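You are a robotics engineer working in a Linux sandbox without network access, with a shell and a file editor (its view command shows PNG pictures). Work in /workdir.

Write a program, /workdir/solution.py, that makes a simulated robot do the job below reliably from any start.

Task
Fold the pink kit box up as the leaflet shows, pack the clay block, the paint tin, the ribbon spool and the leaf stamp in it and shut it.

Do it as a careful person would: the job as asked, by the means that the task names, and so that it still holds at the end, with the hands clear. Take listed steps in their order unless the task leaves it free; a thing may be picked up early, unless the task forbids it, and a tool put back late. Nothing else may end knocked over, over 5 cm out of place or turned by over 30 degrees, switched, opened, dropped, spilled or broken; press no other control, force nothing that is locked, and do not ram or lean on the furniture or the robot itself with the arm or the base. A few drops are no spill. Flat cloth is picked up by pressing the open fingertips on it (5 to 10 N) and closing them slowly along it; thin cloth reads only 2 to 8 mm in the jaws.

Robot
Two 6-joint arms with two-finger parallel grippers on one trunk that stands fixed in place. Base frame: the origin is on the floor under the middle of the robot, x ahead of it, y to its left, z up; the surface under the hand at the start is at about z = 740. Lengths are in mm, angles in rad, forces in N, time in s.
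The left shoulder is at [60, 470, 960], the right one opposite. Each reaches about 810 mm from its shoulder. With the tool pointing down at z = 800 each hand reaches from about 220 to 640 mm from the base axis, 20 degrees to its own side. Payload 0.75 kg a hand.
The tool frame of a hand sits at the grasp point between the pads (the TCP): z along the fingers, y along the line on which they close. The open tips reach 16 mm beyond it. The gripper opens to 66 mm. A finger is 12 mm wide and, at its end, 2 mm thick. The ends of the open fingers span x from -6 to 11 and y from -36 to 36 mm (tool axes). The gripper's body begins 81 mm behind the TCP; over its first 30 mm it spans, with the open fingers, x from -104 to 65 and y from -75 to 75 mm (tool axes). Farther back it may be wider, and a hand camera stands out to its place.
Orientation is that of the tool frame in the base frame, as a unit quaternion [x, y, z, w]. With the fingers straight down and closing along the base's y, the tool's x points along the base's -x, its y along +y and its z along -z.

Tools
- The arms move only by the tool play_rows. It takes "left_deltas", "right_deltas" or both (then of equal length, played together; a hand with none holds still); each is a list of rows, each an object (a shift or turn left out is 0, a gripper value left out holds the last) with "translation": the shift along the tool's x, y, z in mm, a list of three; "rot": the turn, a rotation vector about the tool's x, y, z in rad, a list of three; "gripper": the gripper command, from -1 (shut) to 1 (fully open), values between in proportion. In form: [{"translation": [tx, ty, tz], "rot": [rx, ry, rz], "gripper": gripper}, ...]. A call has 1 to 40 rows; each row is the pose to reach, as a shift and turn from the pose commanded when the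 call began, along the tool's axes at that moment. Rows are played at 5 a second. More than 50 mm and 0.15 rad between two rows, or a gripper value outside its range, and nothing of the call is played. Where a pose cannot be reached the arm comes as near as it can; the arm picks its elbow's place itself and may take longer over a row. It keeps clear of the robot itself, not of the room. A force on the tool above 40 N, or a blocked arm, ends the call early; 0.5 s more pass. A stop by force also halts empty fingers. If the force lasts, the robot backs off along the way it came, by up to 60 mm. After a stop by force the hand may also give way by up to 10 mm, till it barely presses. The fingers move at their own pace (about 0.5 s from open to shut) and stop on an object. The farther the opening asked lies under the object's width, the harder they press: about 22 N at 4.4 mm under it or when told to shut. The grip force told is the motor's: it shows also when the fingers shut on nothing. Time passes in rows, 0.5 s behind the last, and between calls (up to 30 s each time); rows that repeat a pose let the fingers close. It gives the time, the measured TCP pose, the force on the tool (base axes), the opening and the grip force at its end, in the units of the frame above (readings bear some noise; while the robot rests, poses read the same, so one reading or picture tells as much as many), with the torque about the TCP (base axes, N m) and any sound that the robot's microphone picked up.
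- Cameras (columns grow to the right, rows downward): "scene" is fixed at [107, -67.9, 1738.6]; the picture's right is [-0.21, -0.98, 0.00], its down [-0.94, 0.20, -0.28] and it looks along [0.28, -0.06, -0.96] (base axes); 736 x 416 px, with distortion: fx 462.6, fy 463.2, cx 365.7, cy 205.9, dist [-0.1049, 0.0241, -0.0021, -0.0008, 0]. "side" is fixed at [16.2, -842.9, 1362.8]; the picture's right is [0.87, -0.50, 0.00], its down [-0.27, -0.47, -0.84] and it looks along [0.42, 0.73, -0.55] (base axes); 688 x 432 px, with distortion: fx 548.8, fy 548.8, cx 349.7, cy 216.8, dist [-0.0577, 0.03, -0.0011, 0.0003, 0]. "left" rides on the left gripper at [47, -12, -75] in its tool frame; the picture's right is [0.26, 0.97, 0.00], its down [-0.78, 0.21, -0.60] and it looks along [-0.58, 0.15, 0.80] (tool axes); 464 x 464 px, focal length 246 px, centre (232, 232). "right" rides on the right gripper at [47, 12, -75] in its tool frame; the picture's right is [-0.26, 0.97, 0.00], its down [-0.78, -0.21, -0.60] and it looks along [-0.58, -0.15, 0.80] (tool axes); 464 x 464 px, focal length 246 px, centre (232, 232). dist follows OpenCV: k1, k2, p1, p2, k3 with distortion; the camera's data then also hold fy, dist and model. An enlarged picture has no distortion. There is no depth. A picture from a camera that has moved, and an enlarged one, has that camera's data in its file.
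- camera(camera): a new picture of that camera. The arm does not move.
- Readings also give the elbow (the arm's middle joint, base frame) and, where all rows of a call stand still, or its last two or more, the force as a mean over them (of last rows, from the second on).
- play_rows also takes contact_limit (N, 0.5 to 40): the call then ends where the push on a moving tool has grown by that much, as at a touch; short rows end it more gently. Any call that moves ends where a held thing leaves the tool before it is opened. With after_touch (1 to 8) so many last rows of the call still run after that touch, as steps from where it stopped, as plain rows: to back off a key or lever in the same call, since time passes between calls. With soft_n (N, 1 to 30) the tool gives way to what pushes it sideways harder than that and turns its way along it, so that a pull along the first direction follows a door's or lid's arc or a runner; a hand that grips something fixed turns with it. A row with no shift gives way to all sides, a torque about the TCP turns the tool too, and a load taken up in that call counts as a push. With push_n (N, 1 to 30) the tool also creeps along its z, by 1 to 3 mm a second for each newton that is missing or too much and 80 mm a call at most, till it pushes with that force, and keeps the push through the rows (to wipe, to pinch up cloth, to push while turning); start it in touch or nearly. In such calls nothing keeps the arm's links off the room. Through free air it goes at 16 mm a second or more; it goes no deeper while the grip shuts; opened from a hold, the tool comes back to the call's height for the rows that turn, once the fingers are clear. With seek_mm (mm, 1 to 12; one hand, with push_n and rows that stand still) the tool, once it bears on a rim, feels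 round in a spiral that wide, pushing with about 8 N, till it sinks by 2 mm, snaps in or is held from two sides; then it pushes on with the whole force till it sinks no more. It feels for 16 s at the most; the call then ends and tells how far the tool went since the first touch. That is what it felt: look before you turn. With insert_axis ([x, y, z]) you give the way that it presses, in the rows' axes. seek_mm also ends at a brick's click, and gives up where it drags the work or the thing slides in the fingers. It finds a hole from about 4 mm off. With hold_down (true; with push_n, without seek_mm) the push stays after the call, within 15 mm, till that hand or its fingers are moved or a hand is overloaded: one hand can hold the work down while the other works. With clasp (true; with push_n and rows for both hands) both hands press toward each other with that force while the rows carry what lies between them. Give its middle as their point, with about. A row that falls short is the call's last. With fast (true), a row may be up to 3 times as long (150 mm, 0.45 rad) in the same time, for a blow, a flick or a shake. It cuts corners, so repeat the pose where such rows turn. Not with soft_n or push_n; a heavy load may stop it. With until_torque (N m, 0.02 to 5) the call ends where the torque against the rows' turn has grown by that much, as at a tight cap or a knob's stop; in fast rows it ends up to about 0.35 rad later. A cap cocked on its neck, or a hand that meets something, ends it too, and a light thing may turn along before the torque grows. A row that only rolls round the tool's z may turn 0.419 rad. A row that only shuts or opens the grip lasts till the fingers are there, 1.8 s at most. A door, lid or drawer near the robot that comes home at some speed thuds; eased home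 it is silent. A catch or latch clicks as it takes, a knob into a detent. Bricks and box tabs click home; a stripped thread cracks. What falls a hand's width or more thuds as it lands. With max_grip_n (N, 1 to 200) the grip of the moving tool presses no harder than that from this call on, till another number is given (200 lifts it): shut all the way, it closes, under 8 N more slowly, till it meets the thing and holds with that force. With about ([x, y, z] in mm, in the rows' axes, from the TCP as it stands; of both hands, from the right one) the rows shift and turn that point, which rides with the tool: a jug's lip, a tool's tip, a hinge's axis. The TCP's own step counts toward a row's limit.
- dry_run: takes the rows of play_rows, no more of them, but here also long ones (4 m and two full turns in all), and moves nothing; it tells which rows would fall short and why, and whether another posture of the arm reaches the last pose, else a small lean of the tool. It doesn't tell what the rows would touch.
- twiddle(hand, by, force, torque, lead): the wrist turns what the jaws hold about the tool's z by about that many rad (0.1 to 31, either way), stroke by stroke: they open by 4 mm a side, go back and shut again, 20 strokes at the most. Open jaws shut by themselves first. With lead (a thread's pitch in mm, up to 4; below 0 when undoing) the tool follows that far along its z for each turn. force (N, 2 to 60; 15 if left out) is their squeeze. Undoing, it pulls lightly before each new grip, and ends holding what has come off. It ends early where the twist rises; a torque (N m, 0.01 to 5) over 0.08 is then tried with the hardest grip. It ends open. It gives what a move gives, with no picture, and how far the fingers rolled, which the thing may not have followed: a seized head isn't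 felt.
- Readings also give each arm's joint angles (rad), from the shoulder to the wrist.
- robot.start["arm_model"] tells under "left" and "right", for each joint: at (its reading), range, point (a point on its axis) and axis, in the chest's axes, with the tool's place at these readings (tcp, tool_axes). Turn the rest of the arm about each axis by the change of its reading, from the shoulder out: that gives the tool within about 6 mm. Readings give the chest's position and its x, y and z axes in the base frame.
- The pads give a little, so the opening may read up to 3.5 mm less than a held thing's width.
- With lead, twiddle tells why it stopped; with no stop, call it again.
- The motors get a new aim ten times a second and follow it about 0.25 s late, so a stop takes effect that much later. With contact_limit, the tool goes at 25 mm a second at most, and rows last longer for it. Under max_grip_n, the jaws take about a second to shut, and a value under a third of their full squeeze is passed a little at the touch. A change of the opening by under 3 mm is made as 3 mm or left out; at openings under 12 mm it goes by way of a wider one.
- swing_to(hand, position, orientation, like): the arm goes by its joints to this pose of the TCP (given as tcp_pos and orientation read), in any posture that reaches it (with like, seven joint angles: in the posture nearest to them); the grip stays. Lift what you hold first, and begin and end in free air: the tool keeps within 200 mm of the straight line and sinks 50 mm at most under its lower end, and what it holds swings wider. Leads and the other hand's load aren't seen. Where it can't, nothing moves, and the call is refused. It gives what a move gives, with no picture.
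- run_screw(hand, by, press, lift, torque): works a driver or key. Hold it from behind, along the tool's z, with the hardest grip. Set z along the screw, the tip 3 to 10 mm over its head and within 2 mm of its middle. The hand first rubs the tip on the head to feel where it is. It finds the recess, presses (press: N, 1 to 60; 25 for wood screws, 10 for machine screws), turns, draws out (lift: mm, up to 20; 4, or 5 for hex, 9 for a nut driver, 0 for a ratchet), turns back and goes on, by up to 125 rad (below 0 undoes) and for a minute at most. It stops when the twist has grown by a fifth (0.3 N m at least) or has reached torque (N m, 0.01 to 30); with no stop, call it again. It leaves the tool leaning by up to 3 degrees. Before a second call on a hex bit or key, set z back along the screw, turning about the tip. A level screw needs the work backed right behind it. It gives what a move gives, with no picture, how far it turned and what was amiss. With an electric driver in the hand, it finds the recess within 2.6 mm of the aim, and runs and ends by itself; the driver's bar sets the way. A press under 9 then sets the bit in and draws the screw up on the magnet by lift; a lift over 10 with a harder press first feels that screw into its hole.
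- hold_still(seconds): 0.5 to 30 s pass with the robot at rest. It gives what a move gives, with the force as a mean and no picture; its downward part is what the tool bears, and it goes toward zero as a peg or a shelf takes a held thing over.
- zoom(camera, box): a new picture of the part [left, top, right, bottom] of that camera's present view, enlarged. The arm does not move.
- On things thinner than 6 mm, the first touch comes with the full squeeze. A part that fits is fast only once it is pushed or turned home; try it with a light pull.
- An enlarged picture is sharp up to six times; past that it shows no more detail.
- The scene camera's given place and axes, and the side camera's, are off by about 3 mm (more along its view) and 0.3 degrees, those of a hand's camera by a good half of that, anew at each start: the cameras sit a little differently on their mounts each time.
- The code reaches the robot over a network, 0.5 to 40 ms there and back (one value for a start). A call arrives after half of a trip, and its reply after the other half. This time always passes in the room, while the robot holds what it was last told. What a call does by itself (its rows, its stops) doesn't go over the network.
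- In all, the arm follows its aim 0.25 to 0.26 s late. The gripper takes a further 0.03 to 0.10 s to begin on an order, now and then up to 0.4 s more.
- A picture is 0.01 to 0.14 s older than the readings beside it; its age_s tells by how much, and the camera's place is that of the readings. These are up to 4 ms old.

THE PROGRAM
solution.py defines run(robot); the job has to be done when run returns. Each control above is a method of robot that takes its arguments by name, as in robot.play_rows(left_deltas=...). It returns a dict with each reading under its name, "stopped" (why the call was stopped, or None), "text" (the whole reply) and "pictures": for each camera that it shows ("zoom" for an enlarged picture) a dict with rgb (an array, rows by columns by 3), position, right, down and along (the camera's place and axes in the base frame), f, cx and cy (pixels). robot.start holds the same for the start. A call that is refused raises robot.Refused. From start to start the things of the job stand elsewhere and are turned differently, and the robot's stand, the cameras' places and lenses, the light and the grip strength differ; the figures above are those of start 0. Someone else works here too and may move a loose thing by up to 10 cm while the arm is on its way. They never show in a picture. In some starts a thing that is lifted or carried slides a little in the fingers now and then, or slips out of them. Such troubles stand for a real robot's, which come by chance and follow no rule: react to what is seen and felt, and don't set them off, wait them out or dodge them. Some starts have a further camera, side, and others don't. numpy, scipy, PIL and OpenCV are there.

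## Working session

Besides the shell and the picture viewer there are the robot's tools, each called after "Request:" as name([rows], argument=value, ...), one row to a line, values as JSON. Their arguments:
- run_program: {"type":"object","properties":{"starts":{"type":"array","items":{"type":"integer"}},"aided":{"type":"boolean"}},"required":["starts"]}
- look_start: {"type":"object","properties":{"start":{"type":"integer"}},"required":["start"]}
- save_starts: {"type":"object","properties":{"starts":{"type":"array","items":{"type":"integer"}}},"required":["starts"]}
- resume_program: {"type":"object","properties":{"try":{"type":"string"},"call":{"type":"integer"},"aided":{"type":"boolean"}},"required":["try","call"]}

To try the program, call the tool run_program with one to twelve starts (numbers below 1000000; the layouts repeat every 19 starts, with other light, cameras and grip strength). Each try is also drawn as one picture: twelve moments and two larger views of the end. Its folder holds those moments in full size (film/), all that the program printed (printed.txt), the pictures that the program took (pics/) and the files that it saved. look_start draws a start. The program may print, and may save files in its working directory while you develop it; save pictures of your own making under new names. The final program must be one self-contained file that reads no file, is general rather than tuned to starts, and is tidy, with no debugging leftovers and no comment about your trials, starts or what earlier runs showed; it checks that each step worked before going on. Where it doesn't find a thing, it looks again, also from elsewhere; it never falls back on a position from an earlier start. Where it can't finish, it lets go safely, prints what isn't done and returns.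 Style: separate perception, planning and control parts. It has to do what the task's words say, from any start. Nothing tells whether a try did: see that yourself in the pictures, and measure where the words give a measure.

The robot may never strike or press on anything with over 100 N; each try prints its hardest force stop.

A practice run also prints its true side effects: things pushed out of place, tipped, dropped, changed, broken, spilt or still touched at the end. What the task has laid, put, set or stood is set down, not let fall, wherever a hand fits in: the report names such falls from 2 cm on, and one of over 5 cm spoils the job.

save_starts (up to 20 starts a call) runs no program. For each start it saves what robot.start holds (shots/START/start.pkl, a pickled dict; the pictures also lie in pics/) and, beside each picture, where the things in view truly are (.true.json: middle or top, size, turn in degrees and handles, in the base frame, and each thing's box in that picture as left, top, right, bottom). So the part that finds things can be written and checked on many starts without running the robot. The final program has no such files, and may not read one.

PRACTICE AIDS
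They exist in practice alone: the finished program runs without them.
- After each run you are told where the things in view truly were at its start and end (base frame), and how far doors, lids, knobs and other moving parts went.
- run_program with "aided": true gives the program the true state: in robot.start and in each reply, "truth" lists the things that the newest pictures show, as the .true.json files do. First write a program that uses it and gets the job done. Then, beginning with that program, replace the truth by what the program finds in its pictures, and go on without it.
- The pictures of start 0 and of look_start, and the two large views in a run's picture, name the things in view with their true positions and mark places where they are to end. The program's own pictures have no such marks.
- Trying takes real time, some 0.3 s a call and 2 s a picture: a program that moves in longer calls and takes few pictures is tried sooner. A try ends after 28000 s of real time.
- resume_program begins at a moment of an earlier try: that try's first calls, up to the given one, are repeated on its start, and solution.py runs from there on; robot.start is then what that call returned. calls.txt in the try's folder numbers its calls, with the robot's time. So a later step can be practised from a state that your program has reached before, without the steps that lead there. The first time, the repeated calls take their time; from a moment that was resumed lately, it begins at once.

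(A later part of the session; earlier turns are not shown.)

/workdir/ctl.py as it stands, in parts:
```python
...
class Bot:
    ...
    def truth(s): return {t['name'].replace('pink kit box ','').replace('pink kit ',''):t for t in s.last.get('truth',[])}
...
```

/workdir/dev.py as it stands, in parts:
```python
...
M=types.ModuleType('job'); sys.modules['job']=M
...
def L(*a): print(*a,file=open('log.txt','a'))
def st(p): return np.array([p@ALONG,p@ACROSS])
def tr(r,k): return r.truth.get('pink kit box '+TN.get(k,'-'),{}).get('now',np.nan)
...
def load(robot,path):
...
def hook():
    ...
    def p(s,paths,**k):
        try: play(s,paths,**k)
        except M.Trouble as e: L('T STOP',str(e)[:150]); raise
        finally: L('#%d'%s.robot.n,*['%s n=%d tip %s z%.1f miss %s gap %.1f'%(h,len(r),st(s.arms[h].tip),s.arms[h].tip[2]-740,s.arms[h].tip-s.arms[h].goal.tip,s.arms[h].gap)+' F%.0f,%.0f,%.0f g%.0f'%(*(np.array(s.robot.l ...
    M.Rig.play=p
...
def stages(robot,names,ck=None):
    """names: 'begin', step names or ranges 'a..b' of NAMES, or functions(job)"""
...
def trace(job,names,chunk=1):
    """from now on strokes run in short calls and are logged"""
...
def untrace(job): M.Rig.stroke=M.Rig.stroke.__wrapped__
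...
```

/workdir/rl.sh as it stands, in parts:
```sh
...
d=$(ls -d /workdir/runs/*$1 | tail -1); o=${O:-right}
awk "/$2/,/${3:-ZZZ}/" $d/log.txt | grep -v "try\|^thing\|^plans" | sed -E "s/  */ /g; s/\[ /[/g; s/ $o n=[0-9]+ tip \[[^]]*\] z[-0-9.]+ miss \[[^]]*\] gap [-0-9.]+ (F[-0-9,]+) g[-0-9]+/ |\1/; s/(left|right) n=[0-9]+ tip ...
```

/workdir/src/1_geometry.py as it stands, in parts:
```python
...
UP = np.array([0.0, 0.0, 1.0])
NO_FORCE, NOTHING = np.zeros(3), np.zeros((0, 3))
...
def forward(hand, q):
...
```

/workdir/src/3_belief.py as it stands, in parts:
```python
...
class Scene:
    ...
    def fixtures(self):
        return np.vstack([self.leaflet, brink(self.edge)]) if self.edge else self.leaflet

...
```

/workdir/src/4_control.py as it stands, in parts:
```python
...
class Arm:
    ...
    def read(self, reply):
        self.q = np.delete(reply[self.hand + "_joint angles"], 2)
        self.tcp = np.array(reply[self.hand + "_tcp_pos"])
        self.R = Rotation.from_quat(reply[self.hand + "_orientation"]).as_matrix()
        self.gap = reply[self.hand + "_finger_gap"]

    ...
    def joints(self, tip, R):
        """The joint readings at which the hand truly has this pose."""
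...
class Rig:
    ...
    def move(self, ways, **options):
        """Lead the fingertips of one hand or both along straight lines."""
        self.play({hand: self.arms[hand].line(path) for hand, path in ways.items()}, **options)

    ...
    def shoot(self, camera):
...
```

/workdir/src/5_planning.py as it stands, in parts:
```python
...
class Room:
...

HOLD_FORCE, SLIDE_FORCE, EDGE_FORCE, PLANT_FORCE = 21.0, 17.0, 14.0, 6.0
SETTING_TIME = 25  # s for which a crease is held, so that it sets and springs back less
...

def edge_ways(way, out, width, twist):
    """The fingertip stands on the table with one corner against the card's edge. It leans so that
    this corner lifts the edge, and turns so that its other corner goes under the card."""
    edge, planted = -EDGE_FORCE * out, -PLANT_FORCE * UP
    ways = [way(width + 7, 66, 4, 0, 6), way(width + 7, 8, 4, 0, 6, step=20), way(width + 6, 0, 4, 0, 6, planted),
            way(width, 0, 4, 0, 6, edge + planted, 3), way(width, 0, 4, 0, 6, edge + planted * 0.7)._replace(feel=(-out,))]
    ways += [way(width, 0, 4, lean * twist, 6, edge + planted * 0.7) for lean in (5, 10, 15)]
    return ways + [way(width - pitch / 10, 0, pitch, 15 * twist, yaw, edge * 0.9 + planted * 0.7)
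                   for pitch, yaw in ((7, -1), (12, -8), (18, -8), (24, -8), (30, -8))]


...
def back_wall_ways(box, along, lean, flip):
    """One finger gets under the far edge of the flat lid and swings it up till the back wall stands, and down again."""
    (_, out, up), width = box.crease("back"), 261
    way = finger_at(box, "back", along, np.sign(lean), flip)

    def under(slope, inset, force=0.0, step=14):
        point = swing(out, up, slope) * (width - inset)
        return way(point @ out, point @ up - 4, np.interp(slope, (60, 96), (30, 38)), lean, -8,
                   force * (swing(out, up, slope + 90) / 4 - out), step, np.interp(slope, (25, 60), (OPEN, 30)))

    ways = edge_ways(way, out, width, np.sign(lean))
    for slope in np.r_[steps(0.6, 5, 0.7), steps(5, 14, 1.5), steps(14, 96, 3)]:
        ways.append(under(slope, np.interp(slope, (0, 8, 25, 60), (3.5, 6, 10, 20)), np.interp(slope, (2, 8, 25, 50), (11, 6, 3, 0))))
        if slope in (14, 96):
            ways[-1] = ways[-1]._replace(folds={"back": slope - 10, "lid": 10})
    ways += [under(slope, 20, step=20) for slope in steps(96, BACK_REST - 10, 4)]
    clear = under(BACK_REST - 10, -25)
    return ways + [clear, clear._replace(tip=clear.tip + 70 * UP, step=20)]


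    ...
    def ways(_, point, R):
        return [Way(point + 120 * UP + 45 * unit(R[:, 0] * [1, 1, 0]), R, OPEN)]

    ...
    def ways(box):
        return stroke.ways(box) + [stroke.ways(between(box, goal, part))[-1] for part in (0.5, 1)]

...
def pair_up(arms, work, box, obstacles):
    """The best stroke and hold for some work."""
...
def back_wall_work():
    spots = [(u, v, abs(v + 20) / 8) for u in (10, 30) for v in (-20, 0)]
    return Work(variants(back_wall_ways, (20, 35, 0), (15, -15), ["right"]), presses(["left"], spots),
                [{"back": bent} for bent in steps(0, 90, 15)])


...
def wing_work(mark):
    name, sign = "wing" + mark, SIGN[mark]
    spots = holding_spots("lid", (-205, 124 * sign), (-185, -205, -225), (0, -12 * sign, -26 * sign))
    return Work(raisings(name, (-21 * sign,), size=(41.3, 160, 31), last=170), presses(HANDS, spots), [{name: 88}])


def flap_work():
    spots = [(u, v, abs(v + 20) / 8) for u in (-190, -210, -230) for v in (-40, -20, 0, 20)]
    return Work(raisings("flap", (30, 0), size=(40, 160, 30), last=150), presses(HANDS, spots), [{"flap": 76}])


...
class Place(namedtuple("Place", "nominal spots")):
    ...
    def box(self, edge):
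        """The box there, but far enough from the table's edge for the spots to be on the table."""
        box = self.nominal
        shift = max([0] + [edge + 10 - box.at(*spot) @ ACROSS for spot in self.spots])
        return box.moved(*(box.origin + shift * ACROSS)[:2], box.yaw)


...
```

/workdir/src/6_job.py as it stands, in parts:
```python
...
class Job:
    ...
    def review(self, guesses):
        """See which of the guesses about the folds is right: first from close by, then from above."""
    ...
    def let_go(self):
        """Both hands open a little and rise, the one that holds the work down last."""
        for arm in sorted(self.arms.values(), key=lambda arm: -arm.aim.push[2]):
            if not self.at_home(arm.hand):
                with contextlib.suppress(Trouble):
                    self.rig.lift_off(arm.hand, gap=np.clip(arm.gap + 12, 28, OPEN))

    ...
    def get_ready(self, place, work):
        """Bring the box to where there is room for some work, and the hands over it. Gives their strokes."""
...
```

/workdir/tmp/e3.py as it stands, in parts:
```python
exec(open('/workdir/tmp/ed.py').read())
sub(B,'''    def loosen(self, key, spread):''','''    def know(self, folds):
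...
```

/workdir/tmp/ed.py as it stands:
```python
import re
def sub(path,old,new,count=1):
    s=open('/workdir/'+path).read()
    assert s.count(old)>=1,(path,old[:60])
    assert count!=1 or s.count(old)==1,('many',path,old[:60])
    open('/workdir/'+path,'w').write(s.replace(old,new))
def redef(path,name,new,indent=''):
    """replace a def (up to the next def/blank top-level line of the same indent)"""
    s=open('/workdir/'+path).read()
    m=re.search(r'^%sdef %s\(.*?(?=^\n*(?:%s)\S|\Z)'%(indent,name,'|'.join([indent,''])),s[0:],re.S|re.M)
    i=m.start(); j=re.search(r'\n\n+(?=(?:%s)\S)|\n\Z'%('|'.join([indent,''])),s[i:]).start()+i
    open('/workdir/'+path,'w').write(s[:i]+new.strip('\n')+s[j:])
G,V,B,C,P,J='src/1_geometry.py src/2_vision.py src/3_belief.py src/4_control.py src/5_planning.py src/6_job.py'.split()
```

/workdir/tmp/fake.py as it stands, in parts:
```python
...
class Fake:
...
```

```bash
cd /workdir && for s in 17 7 15; do echo == $s; awk '/STAGE wall/,/STAGE flat/' runs/070_start$s/log.txt | grep "^#\|STOP\|^pair" | sed -E 's/ side-=.*backE\+=[0-9]+//; s/front=.*inner=[0-9]+//; s/  */ /g; s/\[ /[/g; s/a move ended early: stopped in//; s/: the force.*//; s/gap [0-9.]+ //g' | awk '/pair/{print;c=0} /^#/{c++; if(c>=3&&c<=5)print} /STOP/{print}' | cut -c1-190 | head -24; done
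```

```text
== 17
pair ('right', {'along': 20, 'lean': 15, 'flip': 1}) ('left', {'closing': 270, 'pitch': 15, 'lean': 0, 'flip': -1, 'spot': [10, 0], 'force': 21.0})
#252 left n=9 tip [406.4 310.9] z-0.1 miss [-5.3 0.5 -2.9] F-1,4,25 g18 
T STOP  row 10 (left hand)
#253 right n=10 tip [85.5 340.7] z6.4 miss [-0.1 0.3 0.7] F3,2,-0 g0 left n=10 tip [410. 312.7] z2.4 miss [0.5 0.3 0.6] F1,-5,1 g0 
#254 left n=8 tip [409.4 310.3] z69.2 miss [-2.2 1.3 -4.8] F1,1,-5 g0 
pair ('right', {'along': 20, 'lean': 15, 'flip': 1}) ('left', {'closing': 270, 'pitch': 15, 'lean': 0, 'flip': -1, 'spot': [10, 0], 'force': 21.0})
#276 left n=9 tip [414.8 297.4] z-0.0 miss [-4.6 2.5 -2.8] F0,-2,27 g20 
#277 right n=10 tip [89.5 337.2] z5.4 miss [2.6 1.3 3.1] F-23,-1,0 g1 left n=10 tip [415.9 297.6] z0.1 miss [-3.7 3.2 -2.7] F7,1,23 g18 
T STOP  row 12 (left hand)
#278 right n=24 tip [88.2 329.7] z20.8 miss [-0.7 -0. 0.1] F-1,1,1 g0 left n=24 tip [420.3 298.4] z1.7 miss [0.5 0.5 0.3] F-0,-5,0 g0 
pair ('right', {'along': 20, 'lean': 15, 'flip': 1}) ('left', {'closing': 270, 'pitch': 15, 'lean': 0, 'flip': -1, 'spot': [10, 0], 'force': 21.0})
#291 left n=7 tip [484.3 274.7] z72.6 miss [-1.2 -0.6 -1.3] F-0,1,-3 g0 
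#292 left n=9 tip [438.2 30. ] z168.6 miss [1. -1.4 -1.4] F3,-7,-0 g0 
pair ('right', {'along': 20, 'lean': 15, 'flip': 1}) ('left', {'closing': 270, 'pitch': 15, 'lean': 0, 'flip': -1, 'spot': [10, 0], 'force': 21.0})
#297 left n=9 tip [406.1 313. ] z0.2 miss [-4.1 2.1 -2.6] F0,-3,22 g19 
T STOP  row 10 (right hand)
#298 right n=10 tip [76.7 340.7] z4.5 miss [0. 0.3 0.6] F9,1,2 g0 left n=10 tip [406.3 313. ] z0.9 miss [0.1 0.3 -0.2] F-1,8,3 g19 
#299 left n=8 tip [406.5 312.3] z70.9 miss [-0.3 0.7 -3.1] F-0,1,-4 g0 
pair ('right', {'along': 20, 'lean': 15, 'flip': 1}) ('left', {'closing': 270, 'pitch': 15, 'lean': 0, 'flip': -1, 'spot': [10, 0], 'force': 21.0})
#311 left n=9 tip [402.5 300.7] z0.3 miss [-7.4 0.7 -2.5] F-1,1,26 g19 
#312 right n=10 tip [80.7 335.7] z5.3 miss [3.8 1.2 3. ] F-20,-2,-0 g0 left n=10 tip [404.3 300.8] z0.4 miss [-6.1 1.9 -2.4] F7,0,23 g19 
T STOP  row 12 (left hand)
#313 right n=24 tip [79.5 327.3] z20.1 miss [-0.3 -0.5 -0.1] F-0,1,-0 g0 left n=24 tip [410.3 301.7] z1.9 miss [0.2 0.4 -0.2] F0,-6,-0 g0 
== 7
pair ('right', {'along': 20, 'lean': 15, 'flip': 1}) ('left', {'closing': 0, 'pitch': 0, 'lean': -20, 'flip': 1, 'spot': [30, -20], 'force': 21.0})
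#264 left n=9 tip [428.1 325.1] z4.4 miss [-3.6 1.1 -0.4] F1,-4,27 g16 
#265 right n=10 tip [82.7 338.7] z4.2 miss [1.9 2.5 1.8] F-18,-0,-2 g0 left n=10 tip [430.1 325.3] z4.7 miss [-2. 2.4 -0.2] F7,8,22 g16 
T STOP  row 12 (left hand)
#266 right n=24 tip [80.6 332.1] z19.0 miss [0.1 -0.7 0. ] F-0,0,1 g0 left n=24 tip [432.7 325. ] z4.6 miss [-0.2 0.1 0.3] F-1,6,1 g0 
pair ('right', {'along': 20, 'lean': 15, 'flip': 1}) ('left', {'closing': 0, 'pitch': 0, 'lean': -20, 'flip': 1, 'spot': [30, -20], 'force': 21.0})
#279 left n=9 tip [433.6 325.1] z4.4 miss [-4. 1. -0.5] F-0,-3,27 g15 
#280 right n=10 tip [88.2 339.8] z4.3 miss [1.4 2.5 2. ] F-21,-1,-1 g0 left n=10 tip [434.8 325.3] z4.7 miss [-3.1 1.7 -0.2] F7,3,23 g14 
T STOP  row 4 (left hand)
#281 right n=24 tip [89.3 340.2] z3.2 miss [-0.3 -0.1 0.3] F2,-1,7 g0 left n=24 tip [435. 325.9] z4.6 miss [-0.4 0.1 -0.1] F0,-9,-0 g0 
pair ('right', {'along': 20, 'lean': 15, 'flip': 1}) ('left', {'closing': 180, 'pitch': 0, 'lean': 20, 'flip': -1, 'spot': [30, -20], 'force': 21.0})
#294 left n=9 tip [435.8 324.4] z4.6 miss [-4.4 0.4 -0.3] F0,0,24 g16 
#295 right n=10 tip [91.1 340.8] z4.1 miss [1.4 2.2 1.8] F-19,-1,-1 g0 left n=10 tip [437. 324.5] z4.5 miss [-3.6 1.2 -0.4] F7,3,23 g15 
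#296 right n=24 tip [105.3 334.1] z78.4 miss [3.8 3.1 3.2] F-2,-0,-4 g0 left n=24 tip [441.8 324.2] z4.5 miss [-0.3 4.8 -0.3] F5,-2,27 g16 lid=9
== 15
pair ('right', {'along': 20, 'lean': 15, 'flip': 1}) ('left', {'closing': 0, 'pitch': 0, 'lean': -20, 'flip': 1, 'spot': [30, -20], 'force': 21.0})
#249 left n=9 tip [428.7 328.7] z4.6 miss [-2.6 2.9 -0.2] F2,-2,26 g24 
#250 right n=10 tip [80.6 338. ] z4.2 miss [1.7 1.9 1.8] F-22,-0,-2 g0 left n=10 tip [430. 328.9] z4.4 miss [-1.5 3.6 -0.4] F8,-5,25 g24 
T STOP  row 12 (left hand)
#251 right n=24 tip [79.2 331. ] z19.6 miss [0.2 -0.4 0.1] F-0,0,0 g0 left n=24 tip [433.7 329.1] z5.2 miss [-0.4 0.3 -0.2] F4,-4,17 g5 
pair ('right', {'along': 20, 'lean': 15, 'flip': 1}) ('left', {'closing': 0, 'pitch': 0, 'lean': -20, 'flip': 1, 'spot': [30, -20], 'force': 21.0})
#264 left n=9 tip [434.6 329.1] z4.4 miss [-3.9 1.6 -0.5] F-0,2,26 g24 
T STOP  row 10 (left hand)
#265 right n=10 tip [91.4 338.5] z4.8 miss [0.8 0.4 0.9] F3,-0,0 g0 left n=10 tip [436.4 329.6] z5.0 miss [-0.1 -0.1 0.4] F-0,4,0 g0 
#266 left n=8 tip [434.5 328.1] z71.1 miss [-2.4 -0.3 -2.9] F0,0,-4 g0 
pair ('right', {'along': 20, 'lean': 15, 'flip': 1}) ('left', {'closing': 180, 'pitch': 0, 'lean': 20, 'flip': -1, 'spot': [30, -20], 'force': 21.0})
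#278 left n=9 tip [439.1 328.6] z4.3 miss [-3.6 1.9 -0.5] F1,-1,25 g25 
#279 right n=10 tip [93.6 339.8] z4.4 miss [2.8 2.4 2.1] F-22,0,-2 g1 left n=10 tip [440.5 328.7] z4.7 miss [-2.6 2.9 -0.1] F9,6,20 g25 
#280 right n=24 tip [106.6 332.3] z77.9 miss [2.7 2.2 2.7] F-4,-0,-4 g0 left n=24 tip [444.6 328.3] z4.4 miss [0.1 6.1 -0.4] F5,6,21 g25 lid=9
```

```bash
cd /workdir && cat > tmp/e1.py <<'EOF'
exec(open('/workdir/tmp/ed.py').read())
sub(P,'def edge_ways(way, out, width, twist):','def edge_ways(way, out, width, twist, force=EDGE_FORCE):')
sub(P,'edge, planted = -EDGE_FORCE * out,','edge, planted = -force * out,')
sub(P,'''edge_ways(way, out, width, np.sign(lean))''','''edge_ways(way, out, width, np.sign(lean), LID_EDGE_FORCE)''')
sub(P,'''np.interp(slope, (2, 8, 25, 50), (11, 6, 3, 0))))''','''LID_EDGE_FORCE * np.interp(slope, (2, 8, 25, 50), (0.8, 0.5, 0.3, 0))))''')
sub(P,'''HOLD_FORCE, SLIDE_FORCE, EDGE_FORCE, PLANT_FORCE = 21.0, 17.0, 14.0, 6.0''','''HOLD_FORCE, SLIDE_FORCE, EDGE_FORCE, LID_EDGE_FORCE, PLANT_FORCE = 21.0, 17.0, 14.0, 9.0, 6.0''')
EOF
python3 tmp/e1.py; grep "cpu" runs/070_start17/log.txt | tail -3 | cut -c1-100; grep -h "^lift cpu\|^wall cpu\|^flat cpu" runs/070_start*/log.txt | cut -c1-120
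cat > solution.py <<'EOF'
exec(open('/workdir/dev.py').read())
def trials(job):
    r=job.rig.robot
    for force,hf in [(9,21),(7,21),(14,21),(9,17)]*3:
        M.LID_EDGE_FORCE=force; w=M.back_wall_work(); w=w._replace(holds=[h._replace(ways=partial(h.ways,force=hf)) for h in w.holds]); res='ok'
        try:
            stroke,hold=job.get_ready(M.BACK_PLACE,w); c0=np.array(r.truth['pink kit box']['centre'])
            job.rig.move({hold.hand:hold.ways(job.box)}); ways=stroke.ways(job.box); n=[i for i,x in enumerate(ways) if x.folds][0]
            job.rig.stroke(stroke.hand,ways[:n]+[ways[n]._replace(folds=None)],hold.hand); job.rig.shoot('scene')
            res='ok back %.0f lid %.0f flap %.0f'%(tr(r,'back'),tr(r,'lid'),tr(r,'flap'))
            e=ways[n]; job.rig.stroke(stroke.hand,[e._replace(tip=e.tip-25*job.box.u-25*UP,push=NO_FORCE,folds=None)],hold.hand)
        except Trouble as e: res=str(e)[20:55]
        job.let_go(); job.review([{'back':0,'lid':0}])
        k=hold.ways.keywords
        print(force,hf,res,'slip',(np.array(r.truth['pink kit box']['centre'])-c0)@job.box.R,k['spot'],k['pitch'],k['lean'])
def run(robot):
    stages(robot,[sync,trials],'/workdir/runs/070_start17/ck_bear+.pkl')
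EOF
```

```text
roll cpu6 #216 t=545 box [224.6 291.1] 46.1 err [-5.4  2.   0.1] front=90/89 top=86/85 inner=93/94 s
bear- cpu4 #229 t=572 box [228.1 294.4] 47.3 err [-3.5  2.1 -0.7] backE-=92/94
bear+ cpu8 #248 t=616 box [399.9 315.7] 45.4 err [-5.1  1.5 -0.6] backE+=92/93
wall cpu8 #284 t=657 box [413.1 314. ] 46.5 err [0.2 2.1 0.5] back=15/19 lid=8/5
flat cpu3 #297 t=712 box [412.6 315.5] 46.4 err [-0.2  1.7  0.4] lid=0/2
lift cpu7 #371 t=908 box [283.7 298.1] 60.8 err [ 0.4  1.8 -0.2] back=18/20 wing+=90/89 wing-=91/90
wall cpu9 #290 t=667 box [419.9 313.2] 45.7 err [ 1.4 -1.5 -0.3] back=19/23 lid=4/-0
flat cpu9 #319 t=754 box [397.8 319.9] 44.9 err [ 0.5 -1.9 -0.1] 
lift cpu5 #383 t=926 box [284.7 295.8] 60.5 err [1.5 0.2 0.5] back=13/16
wall cpu3 #264 t=622 box [408.7 314. ] 46.2 err [4.  4.  0.2] back=19/21 lid=3/1
flat cpu3 #277 t=678 box [408.1 314.1] 46.1 err [2.6 3.4 0.1] 
lift cpu6 #341 t=855 box [284.5 294.3] 60.1 err [4.3 4.  0.1] back=15/14
wall cpu6 #257 t=609 box [414.6 311.5] 46.0 err [ 3.4  2.9 -0. ] back=16/20 lid=6/3
flat cpu3 #270 t=665 box [413.2 313.6] 45.8 err [ 2.9  1.4 -0.2] lid=0/2
lift cpu7 #344 t=865 box [282.4 296.8] 60.0 err [3.5 0.9 0. ] back=16/20 lid=4/-2 wing-=91/90
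wall cpu9 #306 t=723 box [416.2 309.2] 46.5 err [ 2.  -4.4 -0.5] back=22/22
flat cpu3 #319 t=775 box [415.9 309.6] 46.6 err [ 2.  -4.8 -0.4] 
lift cpu5 #383 t=948 box [284.6 298. ] 60.8 err [ 2.  -3.5 -0.2] back=11/13 wing-=92/90
```

Request:
resume_program(try="070_start17", call=248, aided=true)

```text
start 17: the program ran to its end; ended at 993 s after 208 calls; force stops 7, the hardest at 40 N; side effects: none; picture: runs/071_start17/film.png
truly, at the start (base frame, mm): pink kit box middle [326.0, -152.0, 741.0], turned 142.0 degrees; clay block middle [421.0, 78.0, 749.0], turned -35.0 degrees; pink kit box inside top [325.0, -153.0, 743.0], turned 142.0 degrees; paint tin middle [561.0, 27.0, 749.0], turned -145.0 degrees; ribbon spool middle [585.0, -162.0, 749.0], turned -117.0 degrees; leaf stamp middle [570.0, -77.0, 749.0], turned -128.0 degrees; pink kit box left side middle [413.0, -221.0, 741.0], turned to 0.0 degrees (shut 90.0, open 0.0); pink kit box left back ear middle [341.0, -311.0, 741.0], turned to 0.0 degrees (shut 90.0, open 0.0); pink kit box back wall middle [254.0, -243.0, 741.0], turned to -0.0 degrees (shut 90.0, open 0.0); pink kit box right front ear middle [312.0, 9.0, 741.0], turned to -0.0 degrees (shut 90.0, open 0.0); pink kit box left front ear middle [485.0, -129.0, 741.0], turned to -0.0 degrees (shut 90.0, open 0.0); pink kit box front wall middle [398.0, -61.0, 741.0], turned to -0.0 degrees (shut 90.0, open 0.0); leaflet middle [397.0, -459.0, 873.0], turned -134.0 degrees; pink kit box inner wall middle [431.0, -19.0, 741.0], turned to 0.0 degrees (shut 90.0, open 0.0); pink kit box wall top middle [415.0, -40.0, 741.0], turned to -0.0 degrees (shut 90.0, open 0.0); pink kit box right side middle [239.0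, -84.0, 741.0], turned to 0.0 degrees (shut 90.0, open 0.0)
truly, at the end (base frame, mm): pink kit box middle [506.0, 59.0, 741.0], turned 135.0 degrees; clay block middle [554.0, 259.0, 749.0], turned -99.0 degrees; pink kit box inside top [505.0, 58.0, 743.0], turned 135.0 degrees; paint tin middle [671.0, 112.0, 749.0], turned -116.0 degrees; ribbon spool middle [585.0, -162.0, 749.0], turned -117.0 degrees; leaf stamp middle [529.0, -208.0, 749.0], turned 142.0 degrees; leaflet middle [397.0, -459.0, 873.0], turned -134.0 degrees; pink kit box right side middle [445.0, 121.0, 766.0], turned to 88.9 degrees (shut 90.0, open 0.0); pink kit box right front ear middle [528.0, 163.0, 766.0], turned to 89.6 degrees (shut 90.0, open 0.0); pink kit box right back ear middle [402.0, 40.0, 766.0], turned to 91.9 degrees (shut 90.0, open 0.0); pink kit box wall top middle [569.0, 122.0, 790.0], turned to 83.8 degrees (shut 90.0, open 0.0); pink kit box lid flap middle [272.0, -176.0, 742.0], turned to -0.6 degrees (shut 90.0, open 0.0); pink kit box inner wall middle [566.0, 119.0, 767.0], turned to 95.3 degrees (shut 90.0, open 0.0); pink kit box front wall middle [571.0, 125.0, 766.0], turned to 89.4 degrees (shut 90.0, open 0.0); pink kit box left lid wing middle [416.0, -174.0, 742.0], turned to 0.4 degrees (shut 90.0, open 0.0); pink kit box back wall middle [425.0, -23.0, 742.0], turned to 0.0 degrees (shut 90.0, open 0.0)
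truly, parts that move: pink kit box left side turns from 90 (shut) to 0 (open) degrees: 0 at the start, 0 to 136.2 on the way, 88.9 at the end; pink kit box left back ear turns from 90 (shut) to 0 (open) degrees: 0 at the start, -4.3 to 172 on the way, 92.6 at the end; pink kit box back wall turns from 90 (shut) to 0 (open) degrees: -0 at the start, -0.5 to 0.5 on the way, 0 at the end; pink kit box right front ear turns from 90 (shut) to 0 (open) degrees: -0 at the start, -0.1 to 92.7 on the way, 89.6 at the end; pink kit box left front ear turns from 90 (shut) to 0 (open) degrees: -0 at the start, -4.3 to 92.6 on the way, 89.6 at the end; pink kit box front wall turns from 90 (shut) to 0 (open) degrees: -0 at the start, -0.1 to 91.4 on the way, 89.4 at the end; pink kit box inner wall turns from 90 (shut) to 0 (open) degrees: 0 at the start, 0 to 107.6 on the way, 95.3 at the end; pink kit box wall top turns from 90 (shut) to 0 (open) degrees: -0 at the start, -0 to 98.2 on the way, 83.8 at the end
sync cpu1 #251 t=617 box [399.8 315.8] 45.3 err [-5.   1.4 -0.7] 
9 21 stopped in row 13 (left hand): the  slip [ 8.1 11.8 -1. ] [10, 0] 15 0
7 21 ok back 0 lid 8 flap 1 slip [6.6 6.1 0. ] [10, 0] 15 0
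14 21 stopped in row 10 (left hand): the  slip [ 5.9 12.6 -1. ] [10, 0] 15 0
9 17 stopped in row 10 (right hand): the slip [0.3 9.9 0. ] [10, 0] 15 0
9 21 stopped in row 9 (right hand): the  slip [1.  6.3 1. ] [10, 0] 15 0
7 21 ok back -0 lid 8 flap 1 slip [ 6.5  7.7 -1. ] [10, 0] 15 0
14 21 ok back 0 lid 8 flap 1 slip [10.8  6.1  0. ] [10, 0] 15 0
9 17 ok back 0 lid 8 flap 1 slip [7.4 8.2 0. ] [10, 0] 15 0
9 21  paint tin to its place slip [7.4 8.2 0. ] [10, 0] 15 0
7 21 stopped in row 13 (left hand): the  slip [ 8.9 13.9  0. ] [10, 0] 15 0
14 21 stopped in row 10 (left hand): the  slip [3.2 9.8 1. ] [10, 0] 15 0
9 17 stopped in row 9 (right hand): the  slip [-0.6  7.8 -1. ] [10, 0] 15 0
trials cpu35 #456 t=993 box [395.5 310.8] 45.4 err [-6.6  0.9  0.4] back=-4/0 lid=4/0
```

```bash
cd /workdir && for f in runs/06[6-9]_start*/log.txt runs/070_start*/log.txt; do awk -v f=$(basename $(dirname $f)) '/^STAGE/{s=$2} /STOP/{ if (match($0,/row [0-9]+ \([a-z]+/)) print f,s,substr($0,RSTART,RLENGTH); else print f,s,substr($0,28,60)}' $f; done | grep -v wall; cat runs/071_start17/calls.txt | sed -n 252,262p | cut -c1-200; grep -n "^#" runs/071_start17/log.txt | sed -n 1,12p | sed -E 's/ side-=.*//' | cut -c1-200; ls runs/071_start17/ runs/071_start17/pics | head -30
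```

```text
066_start0 <function row 2 (left
066_start0 <function row 2 (left
067_start0 roll row 1 (left
067_start0 roll row 2 (left
067_start5 roll row 1 (left
067_start5 roll row 1 (left
067_start5 roll row 2 (left
067_start6 roll row 1 (left
067_start6 roll row 2 (left
067_start6 roll row 1 (left
067_start7 roll row 1 (left
067_start7 roll row 2 (left
067_start8 side+ row 5 (right
067_start8 roll row 2 (left
067_start9 roll row 1 (left
067_start9 roll row 1 (left
067_start9 roll row 2 (left
068_start1 roll row 1 (left
068_start1 roll row 1 (left
068_start10 roll row 2 (left
068_start11 roll row 2 (left
068_start11 roll row 2 (left
068_start12 roll row 2 (left
068_start12 roll row 2 (left
068_start13 roll row 2 (left
068_start13 roll row 2 (left
068_start2 roll row 2 (left
068_start2 roll row 1 (left
068_start2 roll row 1 (left
068_start2 roll row 2 (left
068_start2 flap row 12 (right
068_start3 roll row 1 (left
068_start3 roll row 1 (left
068_start3 roll row 1 (left
068_start3 roll row 2 (left
068_start4 side+ row 13 (right
068_start4 roll row 2 (left
070_start14 roll row 2 (left
070_start14 roll row 1 (left
070_start14 roll row 1 (left
070_start15 roll row 2 (left
070_start15 roll row 2 (left
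070_start16 roll row 1 (left
070_start16 roll row 2 (left
070_start16 roll row 2 (left
070_start17 roll row 2 (left
070_start17 roll row 2 (left
070_start17 roll row 2 (left
070_start18 roll row 1 (left
070_start18 roll row 1 (left
070_start18 roll row 2 (left
070_start7 roll row 1 (left
070_start7 roll row 1 (left
070_start7 roll row 2 (left
252 621.5 s play_rows
253 623.8 s play_rows
254 623.8 s camera
255 626.3 s play_rows
256 628.6 s play_rows
257 631.6 s play_rows
258 634.0 s play_rows
259 635.7 s play_rows
260 635.8 s camera
261 635.8 s camera
262 636.8 s swing_to
11:#252 left n=10 tip [408.2 312.8] z61.7 miss [-3.3  0.9 -3.1] gap 0.0 F-0,11,1 g19
12:#253 right n=9 tip [ 75.8 340.8] z66.6 miss [ 1.9  2.6 -1.7] gap 65.8 F-7,-1,2 g0
14:#255 left n=9 tip [407.1 309.6] z0.1 miss [-5.9  2.3 -2.7] gap 0.0 F-1,0,24 g19
15:#256 right n=9 tip [ 81.1 341.9] z5.0 miss [1.7 0.6 2.7] gap 66.0 F-19,-0,0 g0 left n=9 tip [408.1 309.7] z-0.0 miss [-5.2  2.9 -2.9] gap 0.0 F4,1,23 g19
17:#257 right n=24 tip [ 80.6 334.2] z21.2 miss [ 0.  -0.2 -0.3] gap 65.8 F-0,-0,-1 g0 left n=24 tip [412.7 310.8] z1.2 miss [0.8 0.2 0.5] gap 0.0 F3,-7,5 g0
18:#258 left n=8 tip [413.2 307.1] z72.3 miss [-2.4  3.  -1.7] gap 27.8 F-0,-0,-4 g0
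19:#259 right n=6 tip [ 79.1 332.8] z71.1 miss [-1.9  0.  -2.9] gap 65.8 F-0,1,-5 g0
23:#263 left n=10 tip [441.   28.8] z171.0 miss [2.2 1.4 1. ] gap 65.8 F1,-7,-1 g0
24:#265 right n=12 tip [-86.6 452. ] z242.4 miss [-1.6 -0.8  2.4] gap 65.8 F2,0,-5 g0
33:#267 left n=16 tip [543.3 205.7] z75.1 miss [-1.5 -0.1 -1.9] gap 65.8 F-2,11,-0 g0
35:#269 left n=7 tip [548.  205.5] z3.0 miss [-0.4  2.3 -2. ] gap 65.8 F-1,-2,2 g0
36:#270 left n=4 tip [548.5 204.5] z-0.4 miss [-0.8  3.4 -5.5] gap 49.9 F-1,-1,4 g5
runs/071_start17/:
calls.txt
ch_266.pkl
ch_291.pkl
ch_321.pkl
ch_335.pkl
ch_349.pkl
ch_370.pkl
ch_385.pkl
ch_400.pkl
ch_401.pkl
ch_422.pkl
ch_436.pkl
ch_456.pkl
ck_sync.pkl
ck_trials.pkl
film
film.png
log.txt
pics
printed.txt
solution.py

runs/071_start17/pics:
289_scene.json
289_scene.png
292_scene.json
292_scene.png
295_right.json
295_right.png
```

```bash
cd /workdir && cat > tmp/t_w2.py <<'EOF'
import sys,os; sys.path.insert(0,'/workdir/tmp'); os.chdir('/tmp')
from fake import Fake
exec(open('/workdir/dev.py').read())
np.set_printoptions(precision=2)
for ck in ('070_start17','070_start7','070_start16'):
  job=load(Fake(2),'/workdir/runs/%s/ck_bear+.pkl'%ck); box=job.box
  for name,w in (('wall',back_wall_work()),('flap',flap_work()),('wing+',wing_work('+')),('wing-',wing_work('-'))):
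    s,h=pair_up(job.arms,w,box,job.scene.fixtures())
    for x,i in ((h,-1),(s,4)):
        way=x.ways(box)[i]; q=job.arms[x.hand].joints(way.tip,way.R); Jm=forward(x.hand,q).jacobian.copy(); Jm[:3]/=1000
        A=np.linalg.inv(Jm.T)[:3]
        print(ck[4:],name,x.hand,q,'N per Nm',np.linalg.norm(A,axis=0).round(0))
EOF
python3 tmp/t_w2.py
```

```text
start17 wall left [0.72 0.95 1.08 0.04 0.8  1.44] N per Nm [2. 4. 8. 1. 4. 2.]
start17 wall right [ 0.88  0.45  2.09 -0.04  0.5   1.76] N per Nm [3. 3. 4. 1. 4. 3.]
start17 flap left [ 1.01  0.89  1.28  0.54  0.52 -2.57] N per Nm [2. 4. 6. 4. 3. 5.]
start17 flap right [ 0.85  0.45  2.09 -0.04  0.5   1.73] N per Nm [3. 3. 4. 1. 4. 3.]
start17 wing+ right [ 0.6   0.63  1.99  1.43  0.52 -0.72] N per Nm [3. 3. 4. 6. 1. 7.]
start17 wing+ left [ 1.13  0.87  1.22 -0.02  0.94  1.99] N per Nm [2. 4. 7. 0. 4. 2.]
start17 wing- left [0.96 0.84 1.39 0.63 0.44 1.13] N per Nm [2. 4. 6. 5. 3. 6.]
start17 wing- right [ 0.69  0.75  1.47  0.07  0.9  -0.29] N per Nm [2. 3. 6. 0. 3. 2.]
start7 wall left [ 0.68  0.98  1.04  0.02  0.82 -0.13] N per Nm [2. 4. 8. 1. 4. 2.]
start7 wall right [0.86 0.44 2.1  0.07 0.52 1.78] N per Nm [3. 3. 4. 1. 4. 3.]
start7 flap left [ 1.11  0.86  1.36 -0.42  0.51  2.21] N per Nm [2. 4. 6. 3. 3. 4.]
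start7 flap right [0.83 0.44 2.1  0.07 0.52 1.75] N per Nm [3. 3. 4. 1. 4. 3.]
start7 wing+ right [ 0.58  0.62  1.99  1.52  0.56 -0.69] N per Nm [3. 3. 4. 6. 1. 6.]
start7 wing+ left [ 1.12  0.88  1.21 -0.06  1.04  2.02] N per Nm [2. 4. 7. 0. 4. 2.]
start7 wing- left [ 1.17  0.86  1.35 -0.57  0.54 -0.06] N per Nm [2. 4. 6. 3. 3. 5.]
start7 wing- right [ 0.67  0.74  1.47  0.17  0.92 -0.26] N per Nm [2. 3. 6. 0. 3. 2.]
start16 wall left [0.7  0.95 1.09 0.09 0.86 1.56] N per Nm [2. 4. 8. 1. 4. 2.]
start16 wall right [ 0.88  0.45  2.1  -0.05  0.54  1.73] N per Nm [3. 3. 4. 0. 4. 3.]
start16 flap left [ 1.13  0.87  1.33 -0.34  0.5   2.33] N per Nm [2. 4. 6. 3. 4. 4.]
start16 flap right [ 0.85  0.45  2.1  -0.04  0.54  1.69] N per Nm [3. 3. 4. 0. 4. 3.]
start16 wing+ right [ 0.6   0.63  2.    1.43  0.58 -0.76] N per Nm [3. 3. 4. 6. 1. 6.]
start16 wing+ left [1.11 0.87 1.22 0.03 1.   2.11] N per Nm [2. 4. 7. 0. 4. 2.]
start16 wing- left [ 1.16  0.86  1.36 -0.47  0.5   0.03] N per Nm [2. 4. 6. 3. 3. 5.]
start16 wing- right [ 0.69  0.75  1.48  0.07  0.94 -0.32] N per Nm [2. 3. 6. 0. 3. 2.]
```

```bash
cd /workdir && python3 - <<'EOF'
exec(open('/workdir/tmp/ed.py').read())
sub('dev.py',"""for h,r in paths.items()],' '.join(""","""for h,r in paths.items()],'B%s'%np.r_[st(np.array(s.robot.truth['pink kit box']['centre'],float)),s.robot.truth['pink kit box']['yaw']] if s.robot.truth else '',' '.join(""")
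EOF
cat > solution.py <<'EOF'
exec(open('/workdir/dev.py').read())
def trials(job):
    r=job.rig.robot; M.Job.clear_the_way=lambda *a:None
    for mode in ['base','nobrace','chunk']*2:
        M.BRACING=0 if mode=='nobrace' else 0.5; w=M.back_wall_work(); res='ok'; L('T MODE',mode)
        try:
            stroke,hold=job.get_ready(M.BACK_PLACE,w); c0=np.array(r.truth['pink kit box']['centre'])
            job.rig.move({hold.hand:hold.ways(job.box)}); ways=stroke.ways(job.box); n=[i for i,x in enumerate(ways) if x.folds][0]
            if mode=='chunk': trace(job,['lid'],1)
            job.rig.stroke(stroke.hand,ways[:n]+[ways[n]._replace(folds=None)],hold.hand); job.rig.shoot('scene')
            res='ok back %.0f lid %.0f flap %.0f'%(tr(r,'back'),tr(r,'lid'),tr(r,'flap'))
            e=ways[n]; job.rig.stroke(stroke.hand,[e._replace(tip=e.tip-25*job.box.u-25*UP,push=NO_FORCE,folds=None)],hold.hand)
        except Trouble as e: res=str(e)[20:55]
        if mode=='chunk': untrace(job)
        job.let_go(); job.review([{'back':0,'lid':0}])
        print(mode,res,'slip',(np.array(r.truth['pink kit box']['centre'])-c0)@job.box.R)
def run(robot):
    stages(robot,[sync,trials],'/workdir/runs/070_start17/ck_bear+.pkl')
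EOF
```

```text
(no output)
```

Request:
resume_program(try="070_start17", call=248, aided=true)

```text
start 17: the program ran to its end; ended at 838 s after 171 calls; force stops 3, the hardest at 40 N; side effects: none; picture: runs/072_start17/film.png
truly, at the start (base frame, mm): pink kit box middle [326.0, -152.0, 741.0], turned 142.0 degrees; clay block middle [421.0, 78.0, 749.0], turned -35.0 degrees; pink kit box inside top [325.0, -153.0, 743.0], turned 142.0 degrees; paint tin middle [561.0, 27.0, 749.0], turned -145.0 degrees; ribbon spool middle [585.0, -162.0, 749.0], turned -117.0 degrees; leaf stamp middle [570.0, -77.0, 749.0], turned -128.0 degrees; pink kit box left side middle [413.0, -221.0, 741.0], turned to 0.0 degrees (shut 90.0, open 0.0); pink kit box left back ear middle [341.0, -311.0, 741.0], turned to 0.0 degrees (shut 90.0, open 0.0); pink kit box back wall middle [254.0, -243.0, 741.0], turned to -0.0 degrees (shut 90.0, open 0.0); pink kit box right front ear middle [312.0, 9.0, 741.0], turned to -0.0 degrees (shut 90.0, open 0.0); pink kit box left front ear middle [485.0, -129.0, 741.0], turned to -0.0 degrees (shut 90.0, open 0.0); pink kit box front wall middle [398.0, -61.0, 741.0], turned to -0.0 degrees (shut 90.0, open 0.0); leaflet middle [397.0, -459.0, 873.0], turned -134.0 degrees; pink kit box inner wall middle [431.0, -19.0, 741.0], turned to 0.0 degrees (shut 90.0, open 0.0); pink kit box wall top middle [415.0, -40.0, 741.0], turned to -0.0 degrees (shut 90.0, open 0.0); pink kit box right side middle [239.0, -84.0, 741.0], turned to 0.0 degrees (shut 90.0, open 0.0)
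truly, at the end (base frame, mm): pink kit box middle [512.0, 62.0, 741.0], turned 135.0 degrees; clay block middle [546.0, 244.0, 749.0], turned -97.0 degrees; pink kit box inside top [511.0, 61.0, 743.0], turned 135.0 degrees; paint tin middle [609.0, 171.0, 749.0], turned -116.0 degrees; ribbon spool middle [585.0, -162.0, 749.0], turned -117.0 degrees; leaf stamp middle [529.0, -208.0, 749.0], turned 142.0 degrees; leaflet middle [397.0, -459.0, 873.0], turned -134.0 degrees; pink kit box right side middle [450.0, 123.0, 766.0], turned to 88.9 degrees (shut 90.0, open 0.0); pink kit box right back ear middle [409.0, 42.0, 766.0], turned to 92.3 degrees (shut 90.0, open 0.0); pink kit box wall top middle [574.0, 126.0, 790.0], turned to 83.8 degrees (shut 90.0, open 0.0); pink kit box lid flap middle [279.0, -174.0, 742.0], turned to 0.9 degrees (shut 90.0, open 0.0); pink kit box inner wall middle [572.0, 123.0, 767.0], turned to 95.3 degrees (shut 90.0, open 0.0); pink kit box front wall middle [577.0, 128.0, 766.0], turned to 89.4 degrees (shut 90.0, open 0.0); pink kit box left lid wing middle [423.0, -172.0, 742.0], turned to 0.3 degrees (shut 90.0, open 0.0); pink kit box back wall middle [431.0, -20.0, 742.0], turned to 0.2 degrees (shut 90.0, open 0.0); pink kit box right lid wing middle [280.0, -31.0, 742.0], turned to 0.2 degrees (shut 90.0, open 0.0)
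truly, parts that move: pink kit box left side turns from 90 (shut) to 0 (open) degrees: 0 at the start, 0 to 88.9 on the way, 88.9 at the end; pink kit box left back ear turns from 90 (shut) to 0 (open) degrees: 0 at the start, 0 to 93.4 on the way, 93 at the end; pink kit box back wall turns from 90 (shut) to 0 (open) degrees: -0 at the start, -0.1 to 7.5 on the way, 0.2 at the end; pink kit box right front ear turns from 90 (shut) to 0 (open) degrees: -0 at the start, -0 to 89.6 on the way, 89.6 at the end; pink kit box left front ear turns from 90 (shut) to 0 (open) degrees: -0 at the start, -0 to -0 on the way, -0 at the end; pink kit box front wall turns from 90 (shut) to 0 (open) degrees: -0 at the start, -0 to 89.5 on the way, 89.4 at the end; pink kit box inner wall turns from 90 (shut) to 0 (open) degrees: 0 at the start, 0 to 96.2 on the way, 95.3 at the end; pink kit box wall top turns from 90 (shut) to 0 (open) degrees: -0 at the start, -0 to 84.8 on the way, 83.8 at the end
sync cpu1 #251 t=617 box [399.8 315.8] 45.4 err [-5.   1.4 -0.6] 
base stopped in row 13 (left hand): the  slip [ 7.4  8.2 -1. ]
nobrace stopped in row 10 (left hand): the  slip [4.7 9.7 1. ]
chunk ok back 0 lid 8 flap 1 slip [3.6 7.7 0. ]
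base stopped in row 12 (left hand): the  slip [ 8.  10.4  1. ]
nobrace ok back 8 lid 8 flap 0 slip [10.2  8.1 -1. ]
chunk ok back 0 lid 8 flap 1 slip [2.9 4.2 0. ]
trials cpu16 #419 t=838 box [402.3 312.8] 45.7 err [-6.3  1.3  0.7]
```

```bash
cd /workdir && grep "^#\|^T" runs/072_start17/log.txt | sed -E 's/ side-=.*//; s/  */ /g; s/\[ /[/g; s/gap [0-9.]+ //g; s/miss \[[^]]*\] //g; s/a move ended early: stopped in//; s/: the force.*//' > /tmp/l.txt; awk '/MODE base/{c++} c==1' /tmp/l.txt | sed -n 1,12p | cut -c1-160; awk '/MODE chunk/{c++} c==1' /tmp/l.txt | grep "^#" | sed -n 3,48p | cut -c1-160 | sed -E 's/n=1 tip //g; s/ g[0-9]+//g'
```

```text
T MODE base
#252 left n=10 tip [407.9 313.6] z61.9 F0,11,1 g19 B[402.3 320.3 136. ]
#253 right n=9 tip [75.6 340.4] z67.1 F-5,-1,1 g0 B[402.3 320.3 136. ]
#255 left n=9 tip [407.1 309. ] z0.2 F-1,8,23 g19 B[402.3 320.3 136. ]
#256 right n=9 tip [81.1 342.3] z5.0 F-20,-0,-0 g0 left n=9 tip [408. 309.3] z-0.1 F4,2,24 g19 B[403.8 320.3 136. ]
T STOP  row 13 (left hand)
#257 right n=24 tip [80.8 334.6] z21.1 F-1,0,-0 g0 left n=24 tip [412.6 310.3] z2.5 F1,1,1 g0 B[409.4 317.5 136. ]
#258 left n=8 tip [413. 306.7] z71.4 F-0,0,-4 g0 B[409.4 311.8 137. ]
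#259 right n=6 tip [78.6 332.9] z71.6 F-0,1,-5 g0 B[409.4 311.8 137. ]
#263 left n=10 tip [440.8 29.3] z170.9 F1,-6,-1 g0 B[409.4 311.8 137. ]
#265 right n=12 tip [-86.4 451.9] z242.2 F1,0,-4 g0 B[409.4 311.8 137. ]
T MODE nobrace
#284 left n=7 tip [484.9 276.2] z73.6 F-1,1,-3 B[400.9 323.1 135. ]
#285 left n=9 tip [438.1 27.3] z171.2 F2,-7,-1 B[400.9 323.1 135. ]
#287 left n=10 tip [404.7 318.5] z66.0 F-0,10,1 B[400.9 323.1 135. ]
#288 right n=9 tip [69.3 340.4] z72.6 F-6,-1,2 B[400.9 323.1 135. ]
#290 left n=9 tip [403.2 314.5] z-0.0 F-1,-1,24 B[400.9 323.1 135. ]
#291 right [71.5 339.7] z72.9 F2,0,1 left [403.2 314.5] z-0.0 F-0,-1,22 B[400.9 323.1 135. ]
#292 right [69.8 339.8] z50.0 F2,-1,2 left [403.2 314.4] z-0.0 F-0,-2,22 B[400.9 323.1 135. ]
#293 right [70.7 339.9] z30.4 F2,-0,3 left [403.1 314.4] z-0.0 F1,-2,22 B[400.9 323.1 135. ]
#294 right [69.8 339.5] z11.5 F3,-0,4 left [403.1 314.4] z-0.0 F0,-3,22 B[400.9 323.1 135. ]
#295 right [67.5 340. ] z4.7 F-2,-0,2 left [403.1 314.4] z-0.0 F0,-2,22 B[400.9 323.1 135. ]
#296 right [67.6 339.9] z4.2 F-5,-1,17 left [403.2 314.4] z-0.0 F0,-3,20 B[400.9 323.1 135. ]
#297 right [67.8 339.2] z3.7 F-23,-1,22 left [403.4 314.5] z-0.1 F1,-8,20 B[400.9 323.1 135. ]
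#298 right [74.8 339.4] z4.3 F-16,-0,12 left [403.2 314.5] z-0.2 F3,-1,23 B[400.9 323.1 135. ]
#299 right [77.7 339.1] z4.6 F-23,0,15 left [403.2 314.5] z-0.1 F5,-10,21 B[400.9 323.1 135. ]
#300 right [78. 339.1] z4.6 F-17,-0,-1 left [403.3 314.5] z-0.1 F4,-8,22 B[400.9 323.1 135. ]
#301 right [79.1 339. ] z4.7 F-7,-0,6 left [404.1 314.4] z0.1 F4,-9,21 B[401.6 322.4 135. ]
#302 right [78.9 339.1] z5.5 F-7,-1,7 left [404.1 314.3] z0.1 F4,-9,22 B[401.6 322.4 135. ]
#303 right [78.6 339.4] z5.8 F-11,-1,11 left [404.2 314.4] z0.1 F4,-9,22 B[401.6 322.4 135. ]
#304 right [79.2 337.8] z6.8 F-5,-3,6 left [404.2 314.3] z0.1 F3,1,20 B[401.6 322.4 135. ]
#305 right [79.4 335.6] z7.6 F-5,-3,6 left [404.2 314.3] z0.1 F4,3,20 B[401.6 322.4 135. ]
#306 right [78.7 333.9] z9.0 F-7,-1,8 left [404.3 314.3] z0.1 F3,-1,20 B[401.6 322.4 135. ]
#307 right [78.2 332.4] z10.5 F-7,-1,10 left [404.3 314.3] z0.1 F4,-1,19 B[401.6 322.4 135. ]
#308 right [77.3 332. ] z13.9 F-9,-1,10 left [404.4 314.3] z0.1 F4,1,20 B[401.6 322.4 135. ]
#309 right [76.1 332.3] z17.4 F-14,-4,15 left [404.5 314.3] z0.1 F5,-2,19 B[402.3 321.7 135. ]
#310 right [74.8 332.2] z20.5 F-16,-3,11 left [404.6 314. ] z0.2 F5,1,22 B[403.1 322.4 135. ]
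#311 right [75.6 332.7] z21.4 F-17,0,1 left [405.6 314. ] z0.1 F5,1,22 B[403.8 321.7 135. ]
#312 right [76.5 332.4] z21.5 F-16,-0,-0 left [406.5 314.1] z0.1 F4,0,22 B[404.5 322.4 135. ]
#313 right [76.9 332.9] z21.7 F-11,0,-5 left [406.6 314.1] z0.1 F4,-0,22 B[404.5 322.4 135. ]
#314 right [76.9 333.1] z23.5 F-11,-1,-5 left [406.7 314.2] z0.1 F4,-1,21 B[404.5 322.4 135. ]
#315 right [77.1 333.4] z26.4 F-10,-2,-5 left [406.9 314.1] z0.1 F4,-1,21 B[404.5 322.4 135. ]
#316 right [77.3 333.3] z28.7 F-10,-0,-5 left [407. 314.1] z0.1 F4,-4,21 B[405.2 321.7 135. ]
#317 right [77.7 333.3] z31.5 F-10,1,-4 left [407. 314.1] z0.2 F2,5,20 B[405.2 321.7 135. ]
#318 right [78. 333.3] z33.9 F-10,0,-4 left [407.1 314. ] z0.2 F2,5,19 B[405.2 321.7 135. ]
#319 right [81.7 333.6] z43.4 F-4,1,-5 left [407.1 313.8] z-0.0 F4,7,20 B[405.2 321.7 135. ]
#320 right [86. 334.2] z51.4 F-1,-1,-4 left [407. 313.9] z-0.0 F2,6,20 B[405.2 321.7 135. ]
#321 right [87.5 333.2] z58.8 F-2,-0,-4 left [407.1 313.9] z-0.0 F1,-4,21 B[405.2 321.7 135. ]
#322 right [88.4 333.1] z65.2 F-1,-0,-4 left [407.1 313.9] z0.0 F3,-4,20 B[405.2 321.7 135. ]
#323 right [89.2 333.3] z72.7 F-1,-0,-5 left [407. 313.9] z0.0 F2,-3,21 B[405.2 321.7 135. ]
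#324 right [91. 332.8] z78.7 F-3,-0,-4 left [407. 313.9] z0.0 F2,-3,22 B[405.2 321.7 135. ]
#326 right [81.7 333.9] z70.3 F0,-0,2 left [407. 313.9] z-0.0 F2,-4,21 B[405.2 321.7 135. ]
#327 right [72.2 333.3] z60.7 F2,0,2 left [407.1 313.9] z-0.1 F1,-1,24 B[405.2 321.7 135. ]
#328 right [62.6 334. ] z51.4 F2,1,2 left [407.1 313.9] z-0.1 F1,-4,23 B[405.2 321.7 135. ]
#329 right n=5 tip [64. 334.6] z72.8 F-0,1,-4 B[405.2 321.7 135. ]
#330 left n=12 tip [407.7 313.7] z75.3 F0,1,-3 B[404.5 315.4 136. ]
#333 left n=10 tip [438.2 28.7] z170.1 F1,-6,-1 B[404.5 315.4 136. ]
#334 right n=12 tip [-85.1 450.9] z239.1 F1,0,-5 B[404.5 315.4 136. ]
```

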